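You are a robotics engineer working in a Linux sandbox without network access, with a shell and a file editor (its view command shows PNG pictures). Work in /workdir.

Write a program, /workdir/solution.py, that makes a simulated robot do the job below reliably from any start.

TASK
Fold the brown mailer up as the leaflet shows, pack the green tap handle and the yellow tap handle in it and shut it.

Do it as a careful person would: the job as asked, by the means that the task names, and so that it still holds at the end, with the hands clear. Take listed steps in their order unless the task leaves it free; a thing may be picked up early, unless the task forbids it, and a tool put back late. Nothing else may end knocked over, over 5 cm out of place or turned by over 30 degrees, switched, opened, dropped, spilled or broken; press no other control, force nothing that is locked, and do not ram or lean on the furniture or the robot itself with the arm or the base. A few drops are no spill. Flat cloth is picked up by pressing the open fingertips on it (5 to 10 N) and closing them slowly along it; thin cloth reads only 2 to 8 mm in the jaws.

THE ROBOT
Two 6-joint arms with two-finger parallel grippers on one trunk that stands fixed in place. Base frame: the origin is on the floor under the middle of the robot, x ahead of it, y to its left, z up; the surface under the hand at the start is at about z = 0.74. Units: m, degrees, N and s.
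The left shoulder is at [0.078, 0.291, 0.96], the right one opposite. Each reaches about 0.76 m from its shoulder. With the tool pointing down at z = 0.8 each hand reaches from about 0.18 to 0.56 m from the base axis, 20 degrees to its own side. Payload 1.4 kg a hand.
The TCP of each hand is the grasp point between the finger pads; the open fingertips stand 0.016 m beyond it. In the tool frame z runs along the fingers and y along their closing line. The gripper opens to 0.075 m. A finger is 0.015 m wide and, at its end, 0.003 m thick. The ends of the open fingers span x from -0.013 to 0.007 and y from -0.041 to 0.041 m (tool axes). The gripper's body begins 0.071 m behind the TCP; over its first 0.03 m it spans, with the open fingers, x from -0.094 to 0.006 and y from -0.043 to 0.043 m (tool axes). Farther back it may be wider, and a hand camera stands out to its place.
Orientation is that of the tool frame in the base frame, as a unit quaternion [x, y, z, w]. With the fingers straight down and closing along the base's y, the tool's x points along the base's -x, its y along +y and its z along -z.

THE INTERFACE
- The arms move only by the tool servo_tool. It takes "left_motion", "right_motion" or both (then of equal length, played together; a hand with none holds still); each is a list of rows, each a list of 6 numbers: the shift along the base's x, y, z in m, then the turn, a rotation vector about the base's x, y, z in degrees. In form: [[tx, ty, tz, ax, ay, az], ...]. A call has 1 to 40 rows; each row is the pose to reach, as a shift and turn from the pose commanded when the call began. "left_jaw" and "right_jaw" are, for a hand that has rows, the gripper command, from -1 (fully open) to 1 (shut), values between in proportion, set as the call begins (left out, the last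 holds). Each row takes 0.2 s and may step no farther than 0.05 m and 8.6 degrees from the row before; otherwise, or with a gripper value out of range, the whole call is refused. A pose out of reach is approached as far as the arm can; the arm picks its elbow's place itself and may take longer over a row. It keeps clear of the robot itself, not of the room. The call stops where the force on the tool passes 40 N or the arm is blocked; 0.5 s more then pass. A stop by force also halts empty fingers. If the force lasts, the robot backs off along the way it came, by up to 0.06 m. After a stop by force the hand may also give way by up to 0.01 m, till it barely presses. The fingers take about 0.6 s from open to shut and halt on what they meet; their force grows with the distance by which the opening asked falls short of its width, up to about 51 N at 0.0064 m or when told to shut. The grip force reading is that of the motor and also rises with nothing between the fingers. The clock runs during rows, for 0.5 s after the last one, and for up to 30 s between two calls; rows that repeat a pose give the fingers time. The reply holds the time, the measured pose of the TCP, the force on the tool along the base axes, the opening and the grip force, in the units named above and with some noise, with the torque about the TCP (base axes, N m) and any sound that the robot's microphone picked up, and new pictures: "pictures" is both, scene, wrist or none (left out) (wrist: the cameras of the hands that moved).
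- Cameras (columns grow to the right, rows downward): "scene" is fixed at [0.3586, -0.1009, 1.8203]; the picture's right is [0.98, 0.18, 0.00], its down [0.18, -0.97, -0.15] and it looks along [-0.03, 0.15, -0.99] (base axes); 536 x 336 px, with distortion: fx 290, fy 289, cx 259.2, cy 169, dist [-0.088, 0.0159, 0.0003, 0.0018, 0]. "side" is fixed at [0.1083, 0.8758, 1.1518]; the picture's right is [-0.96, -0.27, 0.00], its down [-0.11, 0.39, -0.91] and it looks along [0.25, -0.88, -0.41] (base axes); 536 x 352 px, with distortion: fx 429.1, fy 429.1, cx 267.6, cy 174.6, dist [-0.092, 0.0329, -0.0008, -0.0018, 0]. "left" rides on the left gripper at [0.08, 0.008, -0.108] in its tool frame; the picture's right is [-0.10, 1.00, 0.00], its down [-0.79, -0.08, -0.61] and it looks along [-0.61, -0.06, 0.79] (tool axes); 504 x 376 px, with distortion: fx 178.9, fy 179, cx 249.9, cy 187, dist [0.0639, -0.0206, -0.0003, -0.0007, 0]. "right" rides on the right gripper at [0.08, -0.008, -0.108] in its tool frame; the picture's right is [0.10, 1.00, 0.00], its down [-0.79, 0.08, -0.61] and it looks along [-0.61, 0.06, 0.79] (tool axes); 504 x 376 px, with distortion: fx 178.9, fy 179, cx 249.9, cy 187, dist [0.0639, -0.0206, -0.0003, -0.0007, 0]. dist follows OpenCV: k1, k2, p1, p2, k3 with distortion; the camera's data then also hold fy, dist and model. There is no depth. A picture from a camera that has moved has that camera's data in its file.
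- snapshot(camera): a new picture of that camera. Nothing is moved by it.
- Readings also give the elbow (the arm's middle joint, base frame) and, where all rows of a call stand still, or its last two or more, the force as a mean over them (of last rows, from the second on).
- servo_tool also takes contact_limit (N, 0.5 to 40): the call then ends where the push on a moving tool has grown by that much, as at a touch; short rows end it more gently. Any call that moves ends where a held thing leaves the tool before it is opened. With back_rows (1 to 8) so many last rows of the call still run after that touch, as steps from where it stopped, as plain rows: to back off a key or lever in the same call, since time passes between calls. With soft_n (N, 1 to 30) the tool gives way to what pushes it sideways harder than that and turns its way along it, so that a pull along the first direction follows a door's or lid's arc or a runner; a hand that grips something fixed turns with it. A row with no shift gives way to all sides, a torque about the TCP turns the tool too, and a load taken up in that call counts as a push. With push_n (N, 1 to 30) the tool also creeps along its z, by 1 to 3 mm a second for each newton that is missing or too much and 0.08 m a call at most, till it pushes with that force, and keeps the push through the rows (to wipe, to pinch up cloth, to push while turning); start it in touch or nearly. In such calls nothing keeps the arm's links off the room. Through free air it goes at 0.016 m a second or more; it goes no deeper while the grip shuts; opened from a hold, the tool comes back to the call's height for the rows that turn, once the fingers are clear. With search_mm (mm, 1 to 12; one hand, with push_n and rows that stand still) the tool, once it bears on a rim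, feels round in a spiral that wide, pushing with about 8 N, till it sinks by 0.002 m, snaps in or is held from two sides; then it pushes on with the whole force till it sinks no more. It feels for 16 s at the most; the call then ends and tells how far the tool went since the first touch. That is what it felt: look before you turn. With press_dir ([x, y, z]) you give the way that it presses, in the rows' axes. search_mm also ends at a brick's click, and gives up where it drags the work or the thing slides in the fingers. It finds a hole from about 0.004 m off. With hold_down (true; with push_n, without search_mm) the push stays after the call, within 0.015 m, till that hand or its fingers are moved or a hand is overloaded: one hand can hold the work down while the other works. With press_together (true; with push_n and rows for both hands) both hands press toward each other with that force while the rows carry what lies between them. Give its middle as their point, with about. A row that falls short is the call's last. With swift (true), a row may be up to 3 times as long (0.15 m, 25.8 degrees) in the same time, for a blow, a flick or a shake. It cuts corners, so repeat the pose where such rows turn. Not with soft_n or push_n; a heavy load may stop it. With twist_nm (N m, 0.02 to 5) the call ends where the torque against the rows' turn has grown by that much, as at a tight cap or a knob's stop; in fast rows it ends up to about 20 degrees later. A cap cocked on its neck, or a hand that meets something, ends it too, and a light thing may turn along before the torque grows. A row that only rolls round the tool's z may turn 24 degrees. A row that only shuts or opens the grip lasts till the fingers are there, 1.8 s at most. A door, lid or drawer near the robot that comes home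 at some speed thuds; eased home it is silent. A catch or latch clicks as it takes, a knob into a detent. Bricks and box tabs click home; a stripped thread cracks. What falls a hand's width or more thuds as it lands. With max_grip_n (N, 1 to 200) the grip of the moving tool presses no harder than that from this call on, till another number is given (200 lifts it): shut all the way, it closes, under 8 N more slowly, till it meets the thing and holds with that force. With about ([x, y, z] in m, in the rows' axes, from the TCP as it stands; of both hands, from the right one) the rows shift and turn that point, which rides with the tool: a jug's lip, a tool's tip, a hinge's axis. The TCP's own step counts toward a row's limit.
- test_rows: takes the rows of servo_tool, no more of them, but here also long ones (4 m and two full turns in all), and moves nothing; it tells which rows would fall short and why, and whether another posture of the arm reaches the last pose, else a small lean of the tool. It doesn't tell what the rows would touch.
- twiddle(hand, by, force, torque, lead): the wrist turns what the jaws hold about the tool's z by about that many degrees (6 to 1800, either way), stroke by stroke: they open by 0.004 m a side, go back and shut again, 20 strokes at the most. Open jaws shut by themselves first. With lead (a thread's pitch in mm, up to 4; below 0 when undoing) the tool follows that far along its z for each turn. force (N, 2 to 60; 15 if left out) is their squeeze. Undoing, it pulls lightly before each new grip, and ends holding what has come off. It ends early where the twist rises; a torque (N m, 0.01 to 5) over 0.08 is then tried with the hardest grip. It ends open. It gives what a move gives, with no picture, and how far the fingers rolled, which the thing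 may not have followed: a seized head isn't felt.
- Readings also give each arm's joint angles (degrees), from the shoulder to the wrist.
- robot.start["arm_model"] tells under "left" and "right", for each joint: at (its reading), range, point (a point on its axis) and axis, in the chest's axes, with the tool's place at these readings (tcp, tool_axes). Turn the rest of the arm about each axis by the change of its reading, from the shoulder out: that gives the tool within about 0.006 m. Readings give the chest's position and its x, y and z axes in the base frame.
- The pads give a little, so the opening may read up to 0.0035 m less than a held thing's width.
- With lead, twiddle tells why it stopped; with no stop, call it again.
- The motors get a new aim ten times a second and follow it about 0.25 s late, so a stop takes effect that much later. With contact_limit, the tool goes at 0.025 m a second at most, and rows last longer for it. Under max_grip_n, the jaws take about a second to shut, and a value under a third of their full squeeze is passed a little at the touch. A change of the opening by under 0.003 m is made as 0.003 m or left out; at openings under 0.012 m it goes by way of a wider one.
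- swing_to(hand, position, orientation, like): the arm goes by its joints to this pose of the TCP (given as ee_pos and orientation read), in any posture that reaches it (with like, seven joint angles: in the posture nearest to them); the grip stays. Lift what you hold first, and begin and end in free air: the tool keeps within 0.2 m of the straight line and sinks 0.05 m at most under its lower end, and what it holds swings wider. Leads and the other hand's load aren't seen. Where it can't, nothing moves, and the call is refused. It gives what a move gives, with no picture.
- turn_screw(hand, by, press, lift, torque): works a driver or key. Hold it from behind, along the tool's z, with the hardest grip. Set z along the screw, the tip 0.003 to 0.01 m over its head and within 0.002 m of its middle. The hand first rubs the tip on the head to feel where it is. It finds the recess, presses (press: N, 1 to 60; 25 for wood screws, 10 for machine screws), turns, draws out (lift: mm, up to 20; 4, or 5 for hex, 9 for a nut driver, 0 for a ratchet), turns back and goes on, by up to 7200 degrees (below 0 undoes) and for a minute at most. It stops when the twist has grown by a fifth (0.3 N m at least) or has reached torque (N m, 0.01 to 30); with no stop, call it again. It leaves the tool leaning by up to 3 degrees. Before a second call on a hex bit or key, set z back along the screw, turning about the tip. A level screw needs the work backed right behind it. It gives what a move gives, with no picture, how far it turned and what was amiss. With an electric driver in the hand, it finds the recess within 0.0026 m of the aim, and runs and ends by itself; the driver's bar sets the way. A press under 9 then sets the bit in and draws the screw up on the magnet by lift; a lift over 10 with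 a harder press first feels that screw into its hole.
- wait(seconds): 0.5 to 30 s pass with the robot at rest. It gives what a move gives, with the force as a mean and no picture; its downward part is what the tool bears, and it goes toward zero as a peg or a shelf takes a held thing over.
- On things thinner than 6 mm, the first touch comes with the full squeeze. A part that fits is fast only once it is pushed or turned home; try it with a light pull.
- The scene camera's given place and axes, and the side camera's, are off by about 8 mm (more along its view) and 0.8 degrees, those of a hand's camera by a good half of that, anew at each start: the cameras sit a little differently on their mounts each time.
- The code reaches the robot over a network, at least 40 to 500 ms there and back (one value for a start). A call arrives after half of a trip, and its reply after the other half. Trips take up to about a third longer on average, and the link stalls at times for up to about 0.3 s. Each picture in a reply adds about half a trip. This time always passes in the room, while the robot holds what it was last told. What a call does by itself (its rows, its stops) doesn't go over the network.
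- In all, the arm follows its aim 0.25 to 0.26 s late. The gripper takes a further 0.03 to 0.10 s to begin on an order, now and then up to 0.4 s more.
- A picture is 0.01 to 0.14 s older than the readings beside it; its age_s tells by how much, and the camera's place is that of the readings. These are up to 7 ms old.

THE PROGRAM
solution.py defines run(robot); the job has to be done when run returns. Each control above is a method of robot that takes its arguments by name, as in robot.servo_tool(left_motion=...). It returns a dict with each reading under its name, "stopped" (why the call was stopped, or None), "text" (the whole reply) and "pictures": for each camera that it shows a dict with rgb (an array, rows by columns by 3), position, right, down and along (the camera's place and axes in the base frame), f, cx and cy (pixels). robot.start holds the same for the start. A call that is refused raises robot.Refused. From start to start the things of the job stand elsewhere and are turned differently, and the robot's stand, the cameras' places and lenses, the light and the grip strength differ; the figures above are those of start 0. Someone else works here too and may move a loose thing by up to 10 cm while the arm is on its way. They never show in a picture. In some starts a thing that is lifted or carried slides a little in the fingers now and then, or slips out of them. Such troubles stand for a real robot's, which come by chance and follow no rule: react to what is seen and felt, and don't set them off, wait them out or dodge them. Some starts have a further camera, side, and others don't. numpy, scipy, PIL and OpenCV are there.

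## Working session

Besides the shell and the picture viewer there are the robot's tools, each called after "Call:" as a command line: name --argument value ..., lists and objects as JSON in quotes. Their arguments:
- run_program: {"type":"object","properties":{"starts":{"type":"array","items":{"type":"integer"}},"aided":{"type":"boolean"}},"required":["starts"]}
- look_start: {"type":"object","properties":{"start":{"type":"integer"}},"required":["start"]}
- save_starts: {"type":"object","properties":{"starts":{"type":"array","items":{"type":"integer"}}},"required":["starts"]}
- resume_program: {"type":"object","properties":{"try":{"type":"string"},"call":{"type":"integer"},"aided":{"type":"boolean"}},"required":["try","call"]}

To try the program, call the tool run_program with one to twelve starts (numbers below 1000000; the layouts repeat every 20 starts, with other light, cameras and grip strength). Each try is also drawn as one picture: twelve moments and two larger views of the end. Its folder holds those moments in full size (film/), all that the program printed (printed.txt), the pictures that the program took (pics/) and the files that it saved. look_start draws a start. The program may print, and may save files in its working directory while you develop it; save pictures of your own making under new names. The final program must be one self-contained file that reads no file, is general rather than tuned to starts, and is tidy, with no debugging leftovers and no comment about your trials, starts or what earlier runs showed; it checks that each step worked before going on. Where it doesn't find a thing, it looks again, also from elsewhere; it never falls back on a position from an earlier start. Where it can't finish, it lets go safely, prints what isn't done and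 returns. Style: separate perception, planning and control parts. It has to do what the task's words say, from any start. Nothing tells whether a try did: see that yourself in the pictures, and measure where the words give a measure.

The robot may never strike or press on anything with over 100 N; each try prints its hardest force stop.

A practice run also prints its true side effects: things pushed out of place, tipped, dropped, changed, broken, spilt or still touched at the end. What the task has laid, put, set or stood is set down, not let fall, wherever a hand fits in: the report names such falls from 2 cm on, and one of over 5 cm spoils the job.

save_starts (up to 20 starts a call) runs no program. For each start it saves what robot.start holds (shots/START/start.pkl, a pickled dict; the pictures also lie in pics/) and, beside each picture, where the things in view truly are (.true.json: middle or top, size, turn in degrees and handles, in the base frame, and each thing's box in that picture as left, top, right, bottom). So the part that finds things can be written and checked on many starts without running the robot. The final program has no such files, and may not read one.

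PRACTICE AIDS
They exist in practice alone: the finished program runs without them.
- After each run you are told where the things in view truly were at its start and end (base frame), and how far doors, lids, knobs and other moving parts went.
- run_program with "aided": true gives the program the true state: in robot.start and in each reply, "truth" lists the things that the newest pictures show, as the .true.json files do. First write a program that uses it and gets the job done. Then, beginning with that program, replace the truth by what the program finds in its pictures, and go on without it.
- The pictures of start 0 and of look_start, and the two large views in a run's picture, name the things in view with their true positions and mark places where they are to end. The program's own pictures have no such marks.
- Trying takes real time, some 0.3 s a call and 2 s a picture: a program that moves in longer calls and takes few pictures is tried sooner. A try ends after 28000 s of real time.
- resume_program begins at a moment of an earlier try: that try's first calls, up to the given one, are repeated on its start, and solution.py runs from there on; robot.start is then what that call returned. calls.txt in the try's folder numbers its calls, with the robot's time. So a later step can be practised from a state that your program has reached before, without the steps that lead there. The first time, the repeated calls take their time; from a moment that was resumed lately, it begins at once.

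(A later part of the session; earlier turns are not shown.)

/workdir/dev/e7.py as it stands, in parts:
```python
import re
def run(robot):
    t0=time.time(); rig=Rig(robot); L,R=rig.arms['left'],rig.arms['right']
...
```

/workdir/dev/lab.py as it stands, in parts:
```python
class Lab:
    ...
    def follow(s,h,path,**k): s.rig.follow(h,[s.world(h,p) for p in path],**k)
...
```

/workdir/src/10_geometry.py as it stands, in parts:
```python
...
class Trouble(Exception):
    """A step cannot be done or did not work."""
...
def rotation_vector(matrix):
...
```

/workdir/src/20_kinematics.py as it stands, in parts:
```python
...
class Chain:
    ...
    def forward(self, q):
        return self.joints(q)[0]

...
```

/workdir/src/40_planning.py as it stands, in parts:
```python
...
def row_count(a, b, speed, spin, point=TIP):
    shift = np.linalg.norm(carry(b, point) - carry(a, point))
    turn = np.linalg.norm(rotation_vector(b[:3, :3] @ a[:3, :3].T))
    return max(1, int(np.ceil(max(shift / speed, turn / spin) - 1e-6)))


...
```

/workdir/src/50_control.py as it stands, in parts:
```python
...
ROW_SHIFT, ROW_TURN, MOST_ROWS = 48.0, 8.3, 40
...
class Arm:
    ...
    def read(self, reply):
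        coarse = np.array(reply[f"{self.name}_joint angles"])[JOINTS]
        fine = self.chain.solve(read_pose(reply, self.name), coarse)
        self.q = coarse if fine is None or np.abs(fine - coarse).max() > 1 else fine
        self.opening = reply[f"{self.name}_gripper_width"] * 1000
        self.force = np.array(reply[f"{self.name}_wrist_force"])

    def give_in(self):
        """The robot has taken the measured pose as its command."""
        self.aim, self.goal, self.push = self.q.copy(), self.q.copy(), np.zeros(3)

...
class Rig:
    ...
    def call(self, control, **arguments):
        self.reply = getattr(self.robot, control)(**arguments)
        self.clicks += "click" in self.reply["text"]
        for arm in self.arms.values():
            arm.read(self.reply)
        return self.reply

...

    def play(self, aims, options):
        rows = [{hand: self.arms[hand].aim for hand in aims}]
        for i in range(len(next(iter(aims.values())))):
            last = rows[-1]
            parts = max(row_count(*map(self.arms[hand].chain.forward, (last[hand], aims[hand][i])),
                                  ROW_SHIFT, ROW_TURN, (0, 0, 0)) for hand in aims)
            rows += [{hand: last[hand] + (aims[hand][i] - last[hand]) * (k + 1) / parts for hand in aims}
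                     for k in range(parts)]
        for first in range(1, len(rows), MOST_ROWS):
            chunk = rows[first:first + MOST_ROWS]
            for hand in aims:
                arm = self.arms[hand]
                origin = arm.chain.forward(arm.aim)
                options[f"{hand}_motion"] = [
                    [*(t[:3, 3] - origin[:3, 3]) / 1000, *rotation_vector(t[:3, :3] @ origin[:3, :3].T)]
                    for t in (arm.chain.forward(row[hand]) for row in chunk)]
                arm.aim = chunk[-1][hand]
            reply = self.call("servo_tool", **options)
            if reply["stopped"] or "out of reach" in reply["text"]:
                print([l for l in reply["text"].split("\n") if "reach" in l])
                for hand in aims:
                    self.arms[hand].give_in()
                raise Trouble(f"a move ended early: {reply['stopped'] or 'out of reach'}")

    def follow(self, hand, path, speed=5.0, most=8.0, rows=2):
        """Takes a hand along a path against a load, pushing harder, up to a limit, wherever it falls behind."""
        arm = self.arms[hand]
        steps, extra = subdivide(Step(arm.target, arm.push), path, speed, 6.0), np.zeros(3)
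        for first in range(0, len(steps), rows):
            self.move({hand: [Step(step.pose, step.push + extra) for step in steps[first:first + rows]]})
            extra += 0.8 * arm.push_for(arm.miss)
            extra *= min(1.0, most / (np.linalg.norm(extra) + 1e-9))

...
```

```bash
cd /workdir; cat dev/lab.py; echo ------; cat dev/e24.py; echo -----; cat dev/e18.py; echo ----; cat dev/e23.py
```

```text
class Lab:
    def __init__(s,robot,resume=None):
        s.robot=robot
        if resume:
            d=pickle.load(open(resume,'rb'));s.M,s.C=d['M'],d['C'];s.rig=Rig.__new__(Rig);s.rig.robot=robot;s.rig.reply=robot.start;s.rig.clicks=0;s.rig.arms={}
            for h in HANDS:
                a=Arm.__new__(Arm);a.__dict__=d[h];c=Chain.__new__(Chain);c.__dict__=a.chain;a.chain=c;s.rig.arms[h]=a
        else:
            s.rig=Rig(robot)
            s.M=dev_calibrate(s.rig,robot); s.C=s.M@inverse(true_frame(robot.start))
        s.folds={}
    def world(s,h,st):
        st=st if isinstance(st,Step) else Step(st)
        m=np.eye(4) if h=='left' else MIRROR
        return Step(s.M@m@st.pose@m,(s.M@m)[:3,:3]@st.push)
    def go(s,h,path,jaws=None,**k): s.rig.move({h:[s.world(h,p) for p in path]},jaws=None if jaws is None else {h:jaws},**k)
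    def local(s,h,t=None):
        m=np.eye(4) if h=='left' else MIRROR
        return m@inverse(s.M)@(s.rig.arms[h].target if t is None else t)@m
    def see(s,l,cam='side',update=False):
        if hasattr(s.rig,'dry'): return {}
        s.rig.look(cam); r=s.rig.shot
        if l: print(l,'|',angles(r),'|',' '.join(f"{h[0]}{np.round(s.M[:3,:3].T@a.miss).astype(int).tolist()}"+(f"F{np.round(s.M[:3,:3].T@a.push).astype(int).tolist()}" if 0<np.linalg.norm(a.push)<15 else '')+f"/{np.linalg.norm(a.force):.0f}"  for h,a in s.rig.arms.items()))
        if update and 'brown mailer' in truth(r): s.M=s.C@true_frame(r)
        return truth(r)
    def hold(s,h,lean,u,v,F=18,jaws=0):
        p=np.array([u,v,CARD])
        s.go(h,[touching(lean,p,clear=70),touching(lean,p,clear=9)],jaws=jaws,free=True); s.rig.settle(h)
        s.go(h,[touching(lean,p),touching(lean,p,force=F)],speed=3)
    def unhold(s,h,up=60):
        t=s.local(h); s.go(h,[t,shifted(t,[0,0,up])],speed=15)
    def lift_wing(s,h):
        u,edge,hinge,F=169,144,WING_Y,12; L=edge-hinge; A=s.rig.arms[h]
        def P(v,z,F=(0,0,0),tilt=7,pitch=-18,y=37.5): return Step(placed(Rx(-tilt)@Ry(pitch)@DOWN,[u,v,z],[5,y,16]),F)
        def where(): return carry(s.local(h,A.pose),[5,37.5,16])
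        s.go(h,[P(edge+25,50),P(edge+7,12)],free=True,jaws=75); s.rig.settle(h)
        s.go(h,[P(edge+7,-2),P(edge+7,-2,(0,0,-2))],speed=3); z0=where()[2]
        s.go(h,[P(edge-4,z0,(0,-2,-2)),P(edge-3,z0,(0,-F,-3))],speed=3)
        s.go(h,[P(hinge+(L-3)*cos(t),z0+L*sin(t),(0,-F*(1-t/100),0)) for t in range(4,41,4)],speed=2)
        w=where(); s.go(h,[P(w[1]+3,w[2]+2),P(edge+8,w[2]+5)],speed=8); s.see('wing')
    def pinch_wing(s,h):
        u,edge,hinge=169,144,WING_Y
        def P(v,z,tilt=50,back=0): return placed(leaning(tilt,back),[u,v,z],[1.5,15,16])
        s.go(h,[P(edge+20,25,30,-15),P(edge+15,12)],speed=15,jaws=30,free=True); s.rig.settle(h)
        s.go(h,[P(edge+15,3)],speed=4,free=True); s.rig.settle(h)
        s.go(h,[P(edge-10,3)],speed=4)
        G=placed(leaning(50),[u,hinge+28*cos(40),1.5+28*sin(40)],(1.5,0,16))
        s.go(h,[G],speed=4); s.rig.grip(h,0); print('pinch',s.rig.arms[h].opening)
        return G
    def follow(s,h,path,**k): s.rig.follow(h,[s.world(h,p) for p in path],**k)
    def stageB(L,h,o):
        L.hold(o,(40,0,90),160,15,20,jaws=75)
        L.lift_wing(h); G=L.pinch_wing(h); L.see(None,update=True)
        L.unhold(o); L.hold(o,(35,0,90),-84,10)
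        G=L.local(h)
        def front(a): return Step(inverse(panel_poses({'front':a})['front'])@G,np.array([-sin(a),0,cos(a)])*1.5*min(a/15,1))
        L.go(h,[front(a) for a in range(5,71,5)],speed=12); L.see('front70')
        L.go(h,[Step(front(a).pose) for a in range(65,29,-5)],speed=12)
        L.unhold(o)
        L.go(h,[Step(front(a).pose) for a in range(25,-1,-5)],speed=12); L.see(None,update=True)
        L.hold(o,(30,-20,90),-32,-10); L.see(None,update=True); G=L.local(h)
        def back(a): return Step(panel_poses({'back':a})['back']@G,np.array([-sin(a),0,cos(a)])*2.2*min(a/15,1))
        L.go(h,[back(a) for a in range(5,71,5)],speed=8)
        L.go(h,[Step(back(a).pose) for a in range(65,31,-5)],speed=8); L.rig.grip(h,40)
        t=L.local(h); L.go(h,[t@pose(None,[0,0,-55])],speed=15); L.see('released',update=True)
        def P(b,r,v,out,bk,sp,F,clear=0): return pushing('back',{'back':b},(BACK_X+r,v),(out,bk,sp),F,clear)
        L.go(h,[P(22,178,175,62,-10,10,0,10),P(22,178,72,66,-10,10,0,10)],jaws=0,speed=15)
        L.go(h,[P(*k) for k in between([(22,178,72,66,-10,10,0,10),(40,178,72,66,-10,10,.3,8),(70,178,72,62,0,12,1.4,4),(110,178,74,42,22,32,1.4,0)],5)],speed=12)
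        L.go(h,[P(110,r,np.interp(r,[57,178],[84,74]),40,26,33,250/r) for r in (150,120,95,75,57)],speed=8); L.see('slid')
        K=[(110,57,84,40,26,33,4.5),(120,57,84,37,26,35,7),(156,56,84,30,30,35,10)]
        L.follow(h,[P(*k) for k in between(K,4)]); L.see('b146')
        L.go(o,[touching((30,2,90),np.array([-32,-10,CARD]),force=16)],spin=3); L.see('lid bent')
        L.go(o,[touching((30,-12,90),np.array([-32,-10,CARD]),force=16)],spin=3); L.see('lid free')
        L.go(h,[P(*k) for k in between([(146,54,84,34,30,35,5),(125,52,84,56,24,30,2),(100,52,84,72,12,20,0)],4)],speed=6); L.see('r100')
        t=L.local(h); L.go(h,[shifted(t,[15,10,0]),shifted(t,[25,110,10])],speed=10); L.see('out',update=True)
    def front(L,h,o,top=156):
        L.hold(o,(25,-5,90),24,20); L.see('held',update=True)
        def P(a,r,v,out,bk,sp,F,clear=0): return pushing('front',{'front':a},(FRONT_X-r,v),(out,bk,sp),F,clear)
        a0=P(28,70,62,22,-34,80,0,14)
        L.go(h,[shifted(a0.pose,[0,150,140]),shifted(a0.pose,[0,30,70]),a0],jaws=0,free=True); L.see('before')
        L.follow(h,[P(*k) for k in between([(28,52,62,22,-34,80,0,12),(60,50,62,18,-38,82,3.5,3),(90,50,62,22,-34,82,5,0)],5)]); L.see('f90')
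        L.follow(h,[P(*k) for k in between([(90,50,62,22,-34,82,5,0),(top,50,76,35,-20,88,5.5,0)],5)]); L.see('ftop')
        L.go(h,[P(*k) for k in between([(top,50,76,35,-20,88,2,0),(110,50,72,28,-28,85,1,0),(68,50,66,22,-34,82,0,0)],5)],speed=8)
        t=L.local(h); L.go(h,[shifted(t,[0,10,50])],speed=15); L.see('done',update=True)
    def ear(L,h,wall,angle,top=170):
        name='left %s ear'%wall; u=BACK_X+22 if wall=='back' else FRONT_X-22
        K={'back':[(-25,42,5,85,0),(0,42,5,85,.5),(45,45,-5,75,1.6),(90,45,-18,70,1.7),(125,35,-30,80,1.7),(top,28,-28,95,2)],
           'front':[(-25,35,-25,85,0),(0,35,-25,85,.5),(45,42,-15,100,1.6),(90,42,0,100,1.7),(125,38,15,88,1.7),(top,30,22,82,2)]}[wall]
        def P(e,out,bk,sp,F): return pushing(name,{wall:angle,name:e},(u,EAR_Y+30),(out,bk,sp),F)
        a0=P(*K[0]).pose
        L.go(h,[shifted(a0,[0,70,70]),shifted(a0,[0,30,10]),a0],jaws=0,free=True,speed=20)
        L.follow(h,[P(*k) for k in between(K,8)],speed=6,most=2,rows=3); L.see(wall+' ear top')
        L.go(h,[P(*k[:4],0) for k in between(K[:2:-1]+[(65,*K[3][1:])],8)],speed=8)
        t=L.local(h); L.go(h,[shifted(t,[0,60,60])],speed=15); L.see(wall+' ear done')
    def checkpoint(s,name):
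        if hasattr(s.rig,'dry'): return
        s.rig.call('wait',seconds=0.5)
        d={h:{**a.__dict__,'chain':a.chain.__dict__} for h,a in s.rig.arms.items()}
        pickle.dump({'M':s.M,'C':s.C,**d},open(name+'.pkl','wb'))
    def drag(L,o,d):
        t=L.local(o); F=np.array([0,0,-5.]); e=unit(d); L.go(o,[Step(t,F)])
        L.follow(o,[Step(shifted(t,5*e),F+3*e),Step(shifted(t,d),F+3*e)],speed=5,most=2)
    def lift_side(L,h,u=-26):
        R=RIM_Y-OUTER_Y; A=L.rig.arms[h]
        def P(v,z,F=(0,0,0),tilt=7,depth=0): return Step(placed(leaning(tilt,-8),[u,v,z],[5,37.5,16-depth]),F)
        def where(): return carry(L.local(h,A.pose),[5,37.5,16])
        L.go(h,[P(RIM_Y+25,60),P(RIM_Y+8,12)],free=True,jaws=75); L.rig.settle(h)
        L.go(h,[P(RIM_Y+8,-2),P(RIM_Y+8,-2,(0,0,-2))],speed=3); z0=where()[2]
        L.go(h,[P(RIM_Y-4,z0,(0,-2,-2)),P(RIM_Y-3,z0,(0,-6,-3))],speed=3)
        L.go(h,[P(TOP_Y+63*cos(t),z0+66*sin(t),(0,-7*(1-t/110),0)) for t in range(4,53,4)],speed=2); L.see('side arc')
        w=where(); L.go(h,[P(w[1]+3,w[2]+2),P(RIM_Y+10,w[2]+5)],speed=8); L.see('side rest',update=True)
    def wrap(L,h,u=-8):
        def P(a,phi,rho,lam,w,F):
            t=panel_poses({'left outer':a,'left top':min(phi,90),'left inner':max(phi-90,0)})['left inner']
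            return Step(placed(leaning(lam,-12),carry(t,[u,INNER_Y+rho,-1.2]),[1.5,-w/2-1.15,16]),t[:3,2]*F)
        def U(v,z,lam=50): return placed(leaning(lam,-12),[u,v,z],[1.5,2.3,16])
        L.go(h,[U(RIM_Y+20,30,25),U(RIM_Y+12,10)],jaws=0,speed=15,free=True); L.rig.settle(h)
        L.go(h,[U(RIM_Y+10,4),U(RIM_Y-18,4)],speed=4); L.see('under')
        L.go(h,[P(a,np.interp(a,[-5,20],[10,35]),42,np.interp(a,[0,30],[52,62]),0,1) for a in range(0,50,8)],speed=8); L.see('a48')
        L.go(h,[P(a,35,42,62,30,1) for a in (55,62,70)],speed=10,jaws=30)
        L.go(h,[P(a,35,42,56,60,1.2) for a in (76,82,90)],speed=10,jaws=60); L.see('up')
        L.go(h,[P(*k) for k in [(92,42,42,50,60,2),(92,50,42,45,60,2.5)]],speed=6); L.see('phi50')
        for k in [(91,70,42,32,57,2.5),(90,90,42,18,54,2.5),(90,103,42,10,51,3),(90,116,42,5,48,3),(90,128,42,2,43,3),(90,140,42,0,38,3)]:
            L.go(h,[P(*k)],jaws=k[4],speed=6)
            if k[1] in(90,116,140): L.see('phi%d'%k[1])
        for w in (28,18,10):
            L.go(h,[placed(leaning(0,-12),[u,105-w/2,28],[1.5,0,16])],jaws=w,speed=6); L.see('w%d'%w); print(L.rig.arms[h].opening,[l for l in L.rig.reply.get('text','').split('\n') if 'sound' in l])
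        L.rig.grip(h,0); L.see('shut'); print(L.rig.arms[h].opening,[l for l in L.rig.reply.get('text','').split('\n') if 'sound' in l])
        L.rig.grip(h,30); L.see('opened')
    def snd(L): return [l for l in L.rig.reply.get('text','').split('\n') if 'sound' in l.lower() or 'click' in l]
    def press_ears(L,h):
        def P(z,F=0): return Step(placed(leaning(44,0,-90),[0,EAR_Y,z],[-17,0,2]),(0,0,-F))
        L.go(h,[P(130),P(74)],jaws=64,free=True); L.rig.settle(h)
        L.go(h,[P(61,2),P(60,6)],speed=3)
        for w,z,F in ((52,59,9),(40,57,12),(28,54,14),(18,52,15),(10,50,15)):
            L.go(h,[P(z,F)],jaws=w,speed=3)
            if w<20: L.see('w%d'%w)
    def lift_side(L,h,u=-26):
        A=L.rig.arms[h]
        def P(v,z,F=(0,0,0),tilt=7,depth=0): return Step(placed(leaning(tilt,-8),[u,v,z],[5,37.5,16-depth]),F)
        def where(): return carry(L.local(h,A.pose),[5,37.5,16])
        L.go(h,[P(RIM_Y+25,60),P(RIM_Y+8,12)],free=True,jaws=75); L.rig.settle(h)
        L.go(h,[P(RIM_Y+8,-2),P(RIM_Y+8,-2,(0,0,-2))],speed=3); z0=where()[2]
        L.go(h,[P(RIM_Y-4,z0,(0,-2,-2)),P(RIM_Y-3,z0,(0,-6,-3))],speed=3)
        def Q(t,r,F,tilt): return P(INNER_Y-2+r*cos(t),z0+r*sin(t),(0,-F*cos(t*.7),-F*sin(t*.7)),tilt)
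        K=[(3,59,8,7),(15,59,8,7),(30,59,7,7),(45,59,6,7),(60,59,5,7),(75,59,5,7),(88,60,5,7)]
        L.go(h,[Q(*k) for k in between(K,4)],speed=4); L.see('side arc')
        w=where(); L.go(h,[P(w[1]+2,w[2]+2),P(RIM_Y+10,w[2]+10)],speed=8); L.see('side rest',update=True)
    def wrap(L,h,u=-8,phi0=45):
        def P(a,phi,rho,lam,w,F):
            t=panel_poses({'left outer':a,'left top':min(phi*.77,90),'left inner':phi-min(phi*.77,90)})['left inner']
            return Step(placed(leaning(lam,-12),carry(t,[u,INNER_Y+rho,-1.2]),[1.5,-w/2-1.15,16]),t[:3,2]*F)
        def U(v,z,lam=50): return placed(leaning(lam,-12),[u,v,z],[1.5,2.3,16])
        L.go(h,[U(RIM_Y+20,30,25),U(RIM_Y+12,10)],jaws=0,speed=15,free=True); L.rig.settle(h)
        L.go(h,[U(RIM_Y+6,6),U(RIM_Y-28,6)],speed=4)
        L.go(h,[P(a,np.interp(a,[-5,12],[22,phi0]),30+a*.15,np.interp(a,[0,30],[52,62]),0,1) for a in range(0,50,8)],speed=8); L.see('a48')
        L.go(h,[P(a,phi0,30+a*.15,62,30,1) for a in (55,62,70)],speed=10,jaws=30)
        L.go(h,[P(a,phi0,30+a*.15,56,60,1.2) for a in (76,82,90)],speed=10,jaws=60); L.see('up')
        L.go(h,[P(*k) for k in [(92,phi0+5,43,50,60,2),(92,phi0+12,43,42,60,2.5)]],speed=6)
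        for k in [(91,72,42,32,57,2.5),(90,90,42,18,54,2.5),(90,103,42,10,51,3),(90,116,42,5,48,3),(90,128,42,2,43,3),(90,140,42,0,38,3)]:
            L.go(h,[P(*k)],jaws=k[4],speed=6)
            if k[1] in(90,116,140): L.see('phi%d'%k[1])
        for w,z in ((28,24),(19,22)):
            L.go(h,[placed(leaning(0,-12),[u,105-w/2,z],[1.5,0,16])],jaws=w,speed=6)
        L.latch(h,u)
    def latch(L,h,u=-8):
        A=L.rig.arms[h]; c=L.rig.clicks
        for k in range(4):
            L.go(h,[placed(leaning(0,-12),[u,100,28],[1.5,0,16])],jaws=0,speed=6,max_grip_n=200); L.rig.grip(h,0); L.see('shut %.1f'%A.opening)
            if A.opening<10:
                t=L.local(h,A.pose); L.go(h,[t,Step(t,(0,0,-14))])
                L.rig.grip(h,0,max_grip_n=6); L.go(h,[Step(t,(0,0,-14))]); L.see('eased %d'%(L.rig.clicks-c))
                L.go(h,[L.local(h,A.pose)])
            if L.rig.clicks>c or hasattr(L.rig,'dry'): break
            L.rig.grip(h,A.opening+5)
        L.rig.grip(h,0,max_grip_n=200); L.go(h,[Step(L.local(h),(0,0,-10))])
    def pack(L,h,name,u,tilt,spin,T):
        t=T[name]; c=np.array(t['centre'])*1000; yaw=t['yaw']; A=L.rig.arms[h]
        p=c+12*np.array([cos(yaw),sin(yaw),0]); p[2]=TABLE_Z+5
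        az=np.degrees(np.arctan2(p[1]-SIDE[h]*291,p[0]-78)); psi=az+(yaw-az+90)%180-90
        out=np.array([cos(psi),sin(psi),0]); far=np.interp(np.hypot(p[0]-78,p[1]-SIDE[h]*291),[400,520],[0,25])
        G=placed(rotation(-far*np.cross(UP,out))@Rz(psi)@DOWN,p,(1.5,0,16))
        L.rig.move({h:[shifted(G,[0,0,90])]},jaws={h:75},free=True); L.rig.look(h)
        L.rig.move({h:[shifted(G,[0,0,30])]},free=True); L.rig.settle(h); L.rig.move({h:[G]},speed=8); L.rig.grip(h,0); print(name,'grip',A.opening,A.force)
        H=inverse(A.pose)@planar(c[0],c[1],psi)
        L.rig.move({h:[shifted(G,[0,0,110])]},speed=15); print(A.opening,A.force)
        P=L.M@pose(Ry(-tilt),[u,0,CARD])@planar(0,0,spin,0)@inverse(H)
        L.rig.move({h:[shifted(G,[P[0,3]-20-G[0,3],SIDE[h]*30,130]),shifted(P,[-30,SIDE[h]*200,130]),shifted(P,[-20,SIDE[h]*60,130]),shifted(P,[-tilt*1.2,0,75])]},free=True); L.rig.settle(h)
        L.rig.move({h:[shifted(P,[0,0,2])]},speed=8); L.rig.grip(h,A.opening+7); L.rig.move({h:[shifted(P,[-tilt*1.2,0,75])]},speed=10); L.rig.look(h)
        L.rig.move({h:[shifted(P,[-20,SIDE[h]*190,130])]})
    def raise_side(L,h,phi=28,u=-8):
        def G(a,phi,rho,off=0):
            t=panel_poses({'left outer':a,'left top':phi})['left inner']
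            return placed(leaning(min(90-a-phi,50),-12),carry(t,[u,INNER_Y+rho,1.5+off]),(1.5,0,16))
        def P(v,z,tilt=50): return placed(leaning(tilt,-12),[u,v,z],[1.5,18,16])
        L.go(h,[P(RIM_Y+20,30,30),P(RIM_Y+12,12)],speed=15,jaws=36,free=True); L.rig.settle(h)
        L.go(h,[P(RIM_Y+8,5),P(RIM_Y-18,5)],speed=5)
        L.go(h,[G(4,38,34)],speed=5); L.rig.grip(h,0); print('pinch',L.rig.arms[h].opening)
        L.go(h,[G(a,np.interp(a,[4,50,92],[38,30,8]),34) for a in range(8,93,6)],speed=10); L.see('raised')
        L.go(h,[G(a,np.interp(a,[50,92],[25,8]),34) for a in range(86,49,-6)],speed=12); L.rig.grip(h,40)
        t=L.local(h); L.go(h,[t@pose(None,[0,0,-45]),shifted(t@pose(None,[0,0,-45]),[0,50,0])],speed=15); L.see('side released',update=True)
    def wrap(L,h,u=-8):
        def P(a,phi,rho,lam,w,F):
            t=panel_poses({'left outer':a,'left top':min(phi*.77,90),'left inner':phi-min(phi*.77,90)})['left inner']
            return Step(placed(leaning(lam,-12),carry(t,[u,INNER_Y+rho,-1.2]),[1.5,-w/2-1.15,16]),t[:3,2]*F)
        def O(a,F,clear=0,lam=56): return pushing('left outer',{'left outer':a},(u,OUTER_Y+52),(lam,-12,0),F,clear)
        L.go(h,[shifted(O(35,0,6).pose,[0,95,50]),shifted(O(35,0,6).pose,[0,50,10])],jaws=0,speed=20,free=True); L.rig.settle(h)
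        L.go(h,[O(35,0,6)]+[O(a,2) for a in range(44,93,8)],speed=8); L.see('outer up')
        for k in [(90,28,8,56,26,1),(90,36,25,54,44,1.5),(91,50,42,50,60,2),(92,58,43,42,60,2.5)]:
            L.go(h,[P(*k)],jaws=k[4],speed=8)
        L.see('phi58')
        for k in [(91,72,42,32,57,2.5),(90,90,42,18,54,2.5),(90,103,42,10,51,3),(90,116,42,5,48,3),(90,128,42,2,43,3),(90,140,42,0,38,3)]:
            L.go(h,[P(*k)],jaws=k[4],speed=6)
            if k[1] in(116,): L.see('phi%d'%k[1])
        for w,z in ((28,24),(19,22)):
            L.go(h,[placed(leaning(0,-12),[u,105-w/2,z],[1.5,0,16])],jaws=w,speed=6)
        L.latch(h,u)
------
def run(robot):
    L=Lab(robot,'/workdir/runs/052_start3/one.pkl'); h,o='right','left'
    L.go(o,[Step(L.local(o),(0,0,-10))])
    L.lift_side(h); L.raise_side(h); L.wrap(h)
    for k in HANDS: L.go(k,[L.local(k)]); L.rig.grip(k,30); t=L.local(k); L.go(k,[shifted(t,[0,0,70]),shifted(t,[0,130,130])],speed=20)
    L.see('both',update=True); L.checkpoint('both'); T=truth(robot.start if hasattr(L.rig,'dry') else L.rig.shot)
    T={'green tap handle':dict(centre=[.475,.423,.749],yaw=-91),'yellow tap handle':dict(centre=[.566,-.192,.749],yaw=-173)}
    L.pack('left','green tap handle',22,9,-90,T)
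    L.pack('right','yellow tap handle',-16,-7,90,T)
    T=L.see('packed',update=True); print([(k,T[k]['centre'],T[k]['yaw']) for k in T if 'handle' in k and 'goal' not in k]); L.checkpoint('packed')
-----
def run(robot):
    L=Lab(robot); h,o='right','left'
    L.stageB(h,o); L.drag(o,[75,0,0])
    L.unhold(o); T=L.see('free',update=True)
    L.front(h,o); L.unhold(o); L.hold(o,(35,0,90),0,55); T=L.see('held',update=True); L.checkpoint('walls')
    for w in ('front','back'): L.ear(h,w,84)
    L.checkpoint('ears')
    L.lift_side(h); L.checkpoint('side'); L.wrap(h)
----
def run(robot):
    L=Lab(robot,'/workdir/runs/041_start3/ears.pkl'); h,o='left','right'
    L.go(h,[L.local(h),shifted(L.local(h),[0,0,70]),shifted(L.local(h),[0,90,90])],speed=15); L.hold(o,(35,0,90),0,55); L.see('held',update=True)
    for w in ('front','back'): L.ear(h,w,74)
    L.lift_side(h); L.checkpoint('side'); L.unhold(o,90); L.go(o,[placed(leaning(30,-10,0),[0,130,140])]); L.press_ears(o); L.checkpoint('pressed'); L.wrap(h)
```

Call:
resume_program --try "052_start3" --call 254 --aided true

```text
start 3: the program crashed; ended at 655 s after 41 calls; force stops 0; side effects: handle box right side is still touched; handle box right inner is still touched; handle box left side is still touched; handle box left inner is still touched; picture: runs/054_start3/film.png
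truly, at the start (base frame, m): brown mailer middle [0.368, 0.042, 0.741], turned -90.0 degrees; green tap handle middle [0.475, 0.423, 0.749], turned -91.0 degrees; brown mailer inside top [0.372, 0.042, 0.743], turned -90.0 degrees; yellow tap handle middle [0.566, -0.192, 0.749], turned -173.0 degrees; brown mailer left wall top middle [0.368, 0.21, 0.741], turned to -0.0 degrees (shut 90.0, open 0.0); brown mailer left outer wall middle [0.368, 0.176, 0.741], turned to -0.0 degrees (shut 90.0, open 0.0); brown mailer left inner wall middle [0.368, 0.243, 0.741], turned to -0.0 degrees (shut 90.0, open 0.0); brown mailer left front ear middle [0.287, 0.165, 0.741], turned to -0.0 degrees (shut 90.0, open 0.0); brown mailer left back ear middle [0.449, 0.165, 0.741], turned to 0.0 degrees (shut 90.0, open 0.0); brown mailer front wall middle [0.286, 0.042, 0.741], turned to 0.0 degrees (shut 90.0, open 0.0); brown mailer back wall middle [0.45, 0.042, 0.741], turned to -0.0 degrees (shut 90.0, open 0.0); brown mailer left lid wing middle [0.53, 0.157, 0.741], turned to 0.0 degrees (shut 90.0, open 0.0); brown mailer lid middle [0.531, 0.043, 0.741], turned to -0.0 degrees (shut 90.0, open 0.0); brown mailer right front ear middle [0.288, -0.08, 0.741], turned to -0.0 degrees (shut 90.0, open 0.0); brown mailer right outer wall middle [0.368, -0.092, 0.741], turned to -0.0 degrees (shut 90.0, open 0.0); brown mailer right inner wall middle [0.368, -0.158, 0.741], turned to -0.0 degrees (shut 90.0, open 0.0)
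truly, at the end (base frame, m): brown mailer middle [0.412, 0.04, 0.742], turned -88.0 degrees; green tap handle middle [0.475, 0.423, 0.749], turned -91.0 degrees; brown mailer inside top [0.416, 0.04, 0.743], turned -88.0 degrees; yellow tap handle middle [0.566, -0.192, 0.749], turned -173.0 degrees; brown mailer left outer wall middle [0.409, 0.143, 0.772], turned to 90.0 degrees (shut 90.0, open 0.0); brown mailer left inner wall middle [0.409, 0.137, 0.773], turned to 94.5 degrees (shut 90.0, open 0.0); brown mailer right wall top middle [0.415, -0.059, 0.803], turned to 87.9 degrees (shut 90.0, open 0.0); brown mailer left front ear middle [0.379, 0.139, 0.771], turned to 89.5 degrees (shut 90.0, open 0.0); brown mailer right inner wall middle [0.415, -0.047, 0.774], turned to 75.2 degrees (shut 90.0, open 0.0); brown mailer right outer wall middle [0.415, -0.063, 0.772], turned to 90.2 degrees (shut 90.0, open 0.0); brown mailer right front ear middle [0.385, -0.061, 0.771], turned to 89.7 degrees (shut 90.0, open 0.0); brown mailer left wall top middle [0.409, 0.14, 0.803], turned to 86.0 degrees (shut 90.0, open 0.0); brown mailer left back ear middle [0.439, 0.141, 0.771], turned to 89.5 degrees (shut 90.0, open 0.0); brown mailer right back ear middle [0.445, -0.059, 0.771], turned to 89.7 degrees (shut 90.0, open 0.0); brown mailer front wall middle [0.36, 0.039, 0.772], turned to 88.3 degrees (shut 90.0, open 0.0); brown mailer right lid wing middle [0.496, -0.07, 0.845], turned to 21.0 degrees (shut 90.0, open 0.0)
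truly, parts that move: brown mailer left wall top turns from 90 (shut) to 0 (open) degrees: -0 at the start, -0 to 86.2 on the way, 86 at the end; brown mailer left outer wall turns from 90 (shut) to 0 (open) degrees: -0 at the start, -0 to 90 on the way, 90 at the end; brown mailer left inner wall turns from 90 (shut) to 0 (open) degrees: -0 at the start, -0 to 95.4 on the way, 94.5 at the end; brown mailer left front ear turns from 90 (shut) to 0 (open) degrees: -0 at the start, -0 to 89.5 on the way, 89.5 at the end; brown mailer left back ear turns from 90 (shut) to 0 (open) degrees: 0 at the start, 0 to 89.5 on the way, 89.5 at the end; brown mailer front wall turns from 90 (shut) to 0 (open) degrees: 0 at the start, 0 to 88.3 on the way, 88.3 at the end; brown mailer back wall turns from 90 (shut) to 0 (open) degrees: -0 at the start, -0 to 88.3 on the way, 88.3 at the end; brown mailer left lid wing turns from 90 (shut) to 0 (open) degrees: 0 at the start, 0 to 0.1 on the way, 0.1 at the end
side arc | F=88 Lbe=90 Lfe=90 Lo=90 Lt=85 Li=95 Rbe=90 Rfe=83 Ro=4 Rt=62 Ri=11 Rw=21 M=[413.0, 38.0, 741.0],2.0,t0 | l[0, -1, 0]F[0, 0, -10]/11 r[4, 7, 5]F[0, 2, -4]/2
side rest | B=88 F=88 Lbe=90 Lfe=90 Lo=90 Lt=85 Li=95 Rfe=83 Rt=31 Ri=1 M=[413.0, 38.0, 742.0],2.0,t0 | l[0, -1, 0]F[0, 0, -10]/10 r[-1, -1, 0]/1
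pinch 2.2
raised | F=88 Lbe=89 Lfe=89 Lo=90 Lt=86 Li=95 Rbe=90 Rfe=88 Ro=81 Rt=23 Ri=-3 Rw=21 M=[410.0, 37.0, 742.0],1.0,t0 | l[0, -1, 0]F[0, 0, -10]/11 r[1, 9, 0]/4
side released | B=88 F=88 lid=-40 Lbe=90 Lfe=90 Lo=90 Lt=86 Li=95 Rt=30 Ri=1 Rw=21 M=[411.0, 38.0, 742.0],1.0,t1 | l[0, -1, 0]F[0, 0, -10]/9 r[0, 1, 1]/1
outer up | F=88 Lbe=90 Lfe=90 Lo=90 Lt=86 Li=94 Rbe=90 Rfe=90 Ro=90 Rt=30 Ri=1 Rw=21 M=[411.0, 38.0, 743.0],1.0,t1 | l[0, -1, 0]F[0, 0, -10]/10 r[0, -1, 1]F[0, 2, 0]/2
phi58 | F=88 Lbe=90 Lfe=90 Lo=90 Lt=86 Li=94 Rbe=90 Rfe=90 Ro=90 Rt=52 Ri=6 Rw=21 M=[412.0, 40.0, 741.0],2.0,t0 | l[0, -2, 1]F[0, 0, -10]/11 r[5, -4, 3]F[0, 1, -2]/2
phi116 | F=88 Lbe=90 Lfe=90 Lo=90 Lt=86 Li=94 Rbe=89 Rfe=89 Ro=88 Rt=98 Ri=16 Rw=21 M=[412.0, 40.0, 741.0],2.0,t0 | l[0, -2, 1]F[0, 0, -10]/11 r[3, 0, 2]F[0, -1, -3]/3
[]
Traceback (most recent call last):
  File "solution.py", line 1040, in run
    L.lift_side(h); L.raise_side(h); L.wrap(h)
                                     ~~~~~~^^^
  File "solution.py", line 1035, in wrap
    L.go(h,[placed(leaning(0,-12),[u,105-w/2,z],[1.5,0,16])],jaws=w,speed=6)
    ~~~~^^^^^^^^^^^^^^^^^^^^^^^^^^^^^^^^^^^^^^^^^^^^^^^^^^^^^^^^^^^^^^^^^^^^
  File "solution.py", line 835, in go
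    def go(s,h,path,jaws=None,**k): s.rig.move({h:[s.world(h,p) for p in path]},jaws=None if jaws is None else {h:jaws},**k)
                                    ~~~~~~~~~~^^^^^^^^^^^^^^^^^^^^^^^^^^^^^^^^^^^^^^^^^^^^^^^^^^^^^^^^^^^^^^^^^^^^^^^^^^^^^^
  File "solution.py", line 702, in move
    self.play(aims, options)
    ~~~~~~~~~^^^^^^^^^^^^^^^
  File "solution.py", line 731, in play
    raise Trouble(f"a move ended early: {reply['stopped'] or 'out of reach'}")
<run_path>.Trouble: a move ended early: stopped in row 3 (right hand): the held thing left the tool; the commanded pose is now the measured one
```

```bash
cd /workdir; python3 - <<'EOF'
import re
s=open('src/50_control.py').read()
a=s.index("    def play(self, aims, options):"); b=s.index("    def follow(self")
new='''    def paced(self, rows):
        """The rows, with more between them wherever one step would be too long."""
        last, out = {hand: self.arms[hand].aim for hand in rows[0]}, []
        for row in rows:
            parts = max(row_count(*map(self.arms[hand].chain.forward, (last[hand], row[hand])),
                                  ROW_SHIFT, ROW_TURN, (0, 0, 0)) for hand in row)
            out += [{hand: last[hand] + (row[hand] - last[hand]) * (k + 1) / parts for hand in row}
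                    for k in range(parts)]
            last = row
        return out

    def play(self, aims, options):
        """Sends joint commands as rows. A stop because card has slid off the fingers is no trouble."""
        rows = [dict(zip(aims, row)) for row in zip(*aims.values())]
        while rows:
            rows = self.paced(rows)
            chunk, rows = rows[:MOST_ROWS], rows[MOST_ROWS:]
            for hand in aims:
                arm = self.arms[hand]
                origin = arm.chain.forward(arm.aim)
                options[f"{hand}_motion"] = [
                    [*(t[:3, 3] - origin[:3, 3]) / 1000, *rotation_vector(t[:3, :3] @ origin[:3, :3].T)]
                    for t in (arm.chain.forward(row[hand]) for row in chunk)]
                arm.aim = chunk[-1][hand]
            reply = self.call("servo_tool", **options)
            if reply["stopped"] or "out of reach" in reply["text"]:
                for hand in aims:
                    self.arms[hand].give_in()
                if "left the tool" not in (reply["stopped"] or ""):
                    raise Trouble(f"a move ended early: {reply['stopped'] or 'out of reach'}")
                rows = chunk[int(re.search(r"row (\\d+)", reply["stopped"])[1]) - 1:] + rows

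'''
s=s[:a]+new+s[b:]
open('src/50_control.py','w').write(s)
g=open('src/10_geometry.py').read()
if 'import re\n' not in g: open('src/10_geometry.py','w').write('import re\n'+g)
EOF
./mk.sh dev/lab.py dev/e24.py; cd dev; python3 dry.py 3 lab.py e24.py | grep -E "line|Error|Trouble"; cat dry.py design.py d4.py d5.py; tail -5 ../runs/054_start3/calls.txt | cut -c1-300
```

```text
"""usage: dry.py start file...  : runs run(robot) kinematically and reports tight spots"""
import sys,json,traceback
from base import *
import base
st=int(sys.argv[1]);S=load(st)
T=[]
for f in glob.glob(f'/workdir/shots/{st}/pics/*.true.json'):
    t=json.load(open(f));T+=t if isinstance(t,list) else t['things']
S['truth']=T
class Fake:
    start=S
    class Refused(Exception):pass
G=base.__dict__
class Dry(Rig):
    dry=True;shot=S
    def call(s,*a,**k): return s.reply
    def look(s,c): s.shot=S;return None
    def play(s,aims,options): s.aims=aims
    def grip(s,h,o,**k): s.arms[h].opening=o
    def move(s,paths,speed=30.,spin=6.,jaws=None,**k):
        for h,o in (jaws or {}).items(): s.arms[h].opening=o
        Q={h:s.arms[h].trace(subdivide(Step(s.arms[h].target,s.arms[h].push),p,speed,spin)) for h,p in paths.items()}
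        n=max(map(len,Q.values()));gap=tr=low=mg=999
        Rig.move(s,paths,speed,spin,jaws,**{**k,'free':False})
        for i in range(n):
            q={h:Q[h][min(i,len(Q[h])-1)] if h in Q else s.arms[h].goal for h in HANDS}
            sh={h:Shape(a.chain,q[h]+a.offsets,a.opening) for h,a in s.arms.items()}
            gap=min(gap,sh['left'].gap(sh['right']))
            for h in Q:
                a=s.arms[h];tr=min(tr,sh[h].gap_to(trunk_distance),Shape(a.chain,s.aims[h][i],a.opening).gap_to(trunk_distance));mg=min(mg,a.chain.margin(s.aims[h][i]))
                c=hand_cloud(int(round(a.opening/5))*5);low=min(low,sh[h].hand[c[:,2]<-30,2].min()-TABLE_Z)
        for h in Q: a=s.arms[h];a.q=a.goal.copy();a.aim=s.aims[h][-1]
        if gap<12 or tr<5 or low<10 or mg<5 or os.environ.get('ALL'):
            fr=[f for f in traceback.extract_stack() if f.filename in sys.argv[2:]]
            print('line',[f.lineno for f in fr],list(Q),f'arms {gap:.0f} trunk {tr:.0f} low {low:.0f} joint {mg:.0f}')
RigOrig=Rig
G['Rig']=Dry
G['show']=lambda *a,**k:None
def fake_cal(rig,robot,n=0):
    M=true_frame(S);rig.move({h:[M@placed(DOWN,[-30,SIDE[h]*330,130])] for h in HANDS});return M
G['dev_calibrate']=fake_cal
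for f in sys.argv[2:]: exec(compile(open(f).read(),f,'exec'),G)
G['run'](Fake)
"""offline clearance tool; the acting hand is the left one, the holder the right one (mirrored pose)"""
from base import *
from scipy.optimize import minimize
from scipy.ndimage import distance_transform_edt as edt
S0=load(3);ARM={h:Arm(h,S0) for h in HANDS}
SDF={}
for n,(_,_,_,o) in PANELS.items():
    m=np.zeros((1280,1280),np.uint8);cv2.fillPoly(m,[np.int32(np.round((np.array([c[:2] for c in o])+320)*2))],1)
    SDF[n]=((edt(1-m)-edt(m))/2).astype(np.float32)
def panel_gap(name,t,P):
    p=carry(inverse(t),P);ij=np.clip(np.round((p[:,:2]+320)*2).astype(int),0,1279)
    a=SDF[name][ij[:,1],ij[:,0]];b=np.abs(p[:,2]-1.5)-1.5
    return np.hypot(np.maximum(a,0),np.maximum(b,0))+np.minimum(np.maximum(a,b),0)
att=leaning
MIR=np.diag([1.,-1,1,1])
def mirror(t): return MIR@t@MIR
@lru_cache
def dense(o):
    return np.vstack([hand_cloud(o),box_points((-94,-43,-88),(6,43,-58),5),box_points((68,-20,-122),(94,20,-95),5)])
def ik(h,t,seed=None):
    ch=ARM[h].chain
    for sd in ([seed] if seed is not None else [])+[ARM[h].q,ARM[h].q*[0,1,1,.3,1,0]]:
        q=ch.solve(t,sd)
        if q is not None and ch.margin(q)>-40: return q
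def crossing(name,t,T,o):
    """depth by which a panel cuts through the solid hand"""
    c=np.array([[*p[:2],1.5] for p in PANELS[name][3]])
    return 0
def gaps(tool,o,folds,x,other=None,skip=(),leaf=None,y=0,near=14,root=np.eye(4),pushes=None):
    M=planar(x,y,0);c=dense(int(o));P=carry(tool,c);g={}
    far=c[:,2]<16-near
    for n,t in panel_poses(folds).items():
        if n in skip: continue
        d=panel_gap(n,root@t,P[far]).min()
        if d<25: g[n]=d
    g['table']=P[c[:,2]<-20,2].min()
    if pushes:
        k=(c[:,2]<2)&(c[:,2]>-12);g['side']=-carry(inverse(root@panel_poses(folds)[pushes]),P[k])[:,2].max()+6
    q=ik('left',M@tool)
    if q is None: g['joint']=-50;return g
    sh=Shape(ARM['left'].chain,q,o);g['joint']=ARM['left'].chain.margin(q);g['trunk']=sh.gap_to(trunk_distance)
    g['table']=min(g['table'],(sh.middles[:,2]-sh.radii).min()-740)
    leaf=leaf or max(580,x+275)
    g['leaf']=sh.gap_to(lambda p:np.maximum((leaf-p[:,0])*cos(25)+(p[:,2]-740)*sin(25),p[:,2]-1010))
    if other is not None:
        q2=ik('right',M@mirror(other[0]))
        g['arm']=sh.gap(Shape(ARM['right'].chain,q2,other[1])) if q2 is not None else -99
    return g
def fmt(g,lim=20): return ' '.join(f"{k.replace('left ','L').replace('right ','R')}={v:.0f}" for k,v in sorted(g.items(),key=lambda kv:kv[1]) if v<lim)
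def worst(gs): return {k:min(g[k] for g in gs if k in g) for k in {k for g in gs for k in g}}
def report(label,tool,o,folds,xs,**k): print(label,fmt(worst([gaps(tool,o,folds,x,**k) for x in xs])))
def best(label,make,start,o,folds,xs,pull=0.002,**k):
    def cost(p):
        g=worst([gaps(make(*p),o,folds,x,**k) for x in xs])
        return sum(np.exp(-min(v,40)/5) for v in g.values())+pull*((p-start)**2).sum()/100
    start=np.array(start,float)
    r=minimize(cost,start,method='Nelder-Mead',options=dict(initial_simplex=np.vstack([start,start+12*np.eye(len(start))]),maxfev=120,xatol=1,fatol=1e-3))
    report(f'{label} {np.round(r.x).astype(int).tolist()}:',make(*r.x),o,folds,xs,**k);return r.x
from design import *
xs=(430,);kw=dict(leaf=580)
F1={'back':82,'lid':-30,'left wing':25,'front':82}
HOLD=(touching((35,0,90),np.array([0,55,3])).pose,0)
for name,u,L in (('left back ear',BACK_X+22,((-5,(45,15,70)),(45,(40,5,60)),(90,(35,-15,30)),(125,(25,-30,40)),(160,(20,-25,80)))),
                 ('left front ear',FRONT_X-22,((-5,(35,-20,90)),(45,(40,-15,90)),(90,(40,0,110)),(125,(30,15,100)),(160,(20,15,90))))):
    for e,p in L:
        f={**F1,name:e}
        best(f'{name} e{e}',lambda *l:pushing(name,f,(u,EAR_Y+36),l).pose,p,0,f,xs,other=HOLD,pushes=name,pull=0.01,**kw)
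from design import *
xs=(420,);kw=dict(leaf=580)
HOLD=(touching((35,0,90),np.array([0,55,3])).pose,0)
for a in (65,92):
  for r,v in ((25,93),(35,93),(45,93)):
    f={'back':a,'lid':-40,'left wing':25,'front':80,'left back ear':90,'left front ear':90,'left top':16}
    for p in ((55,15,60),(60,20,0),(60,10,120)):
        best(f'a{a} r{r}',lambda *l:pushing('back',f,(BACK_X+r,v),l).pose,p,0,f,xs,other=HOLD,pushes='back',pull=0.005,**kw)
291 647.6 s snapshot
292 649.6 s servo_tool
293 651.5 s servo_tool
294 653.3 s servo_tool
295 655.2 s servo_tool
```

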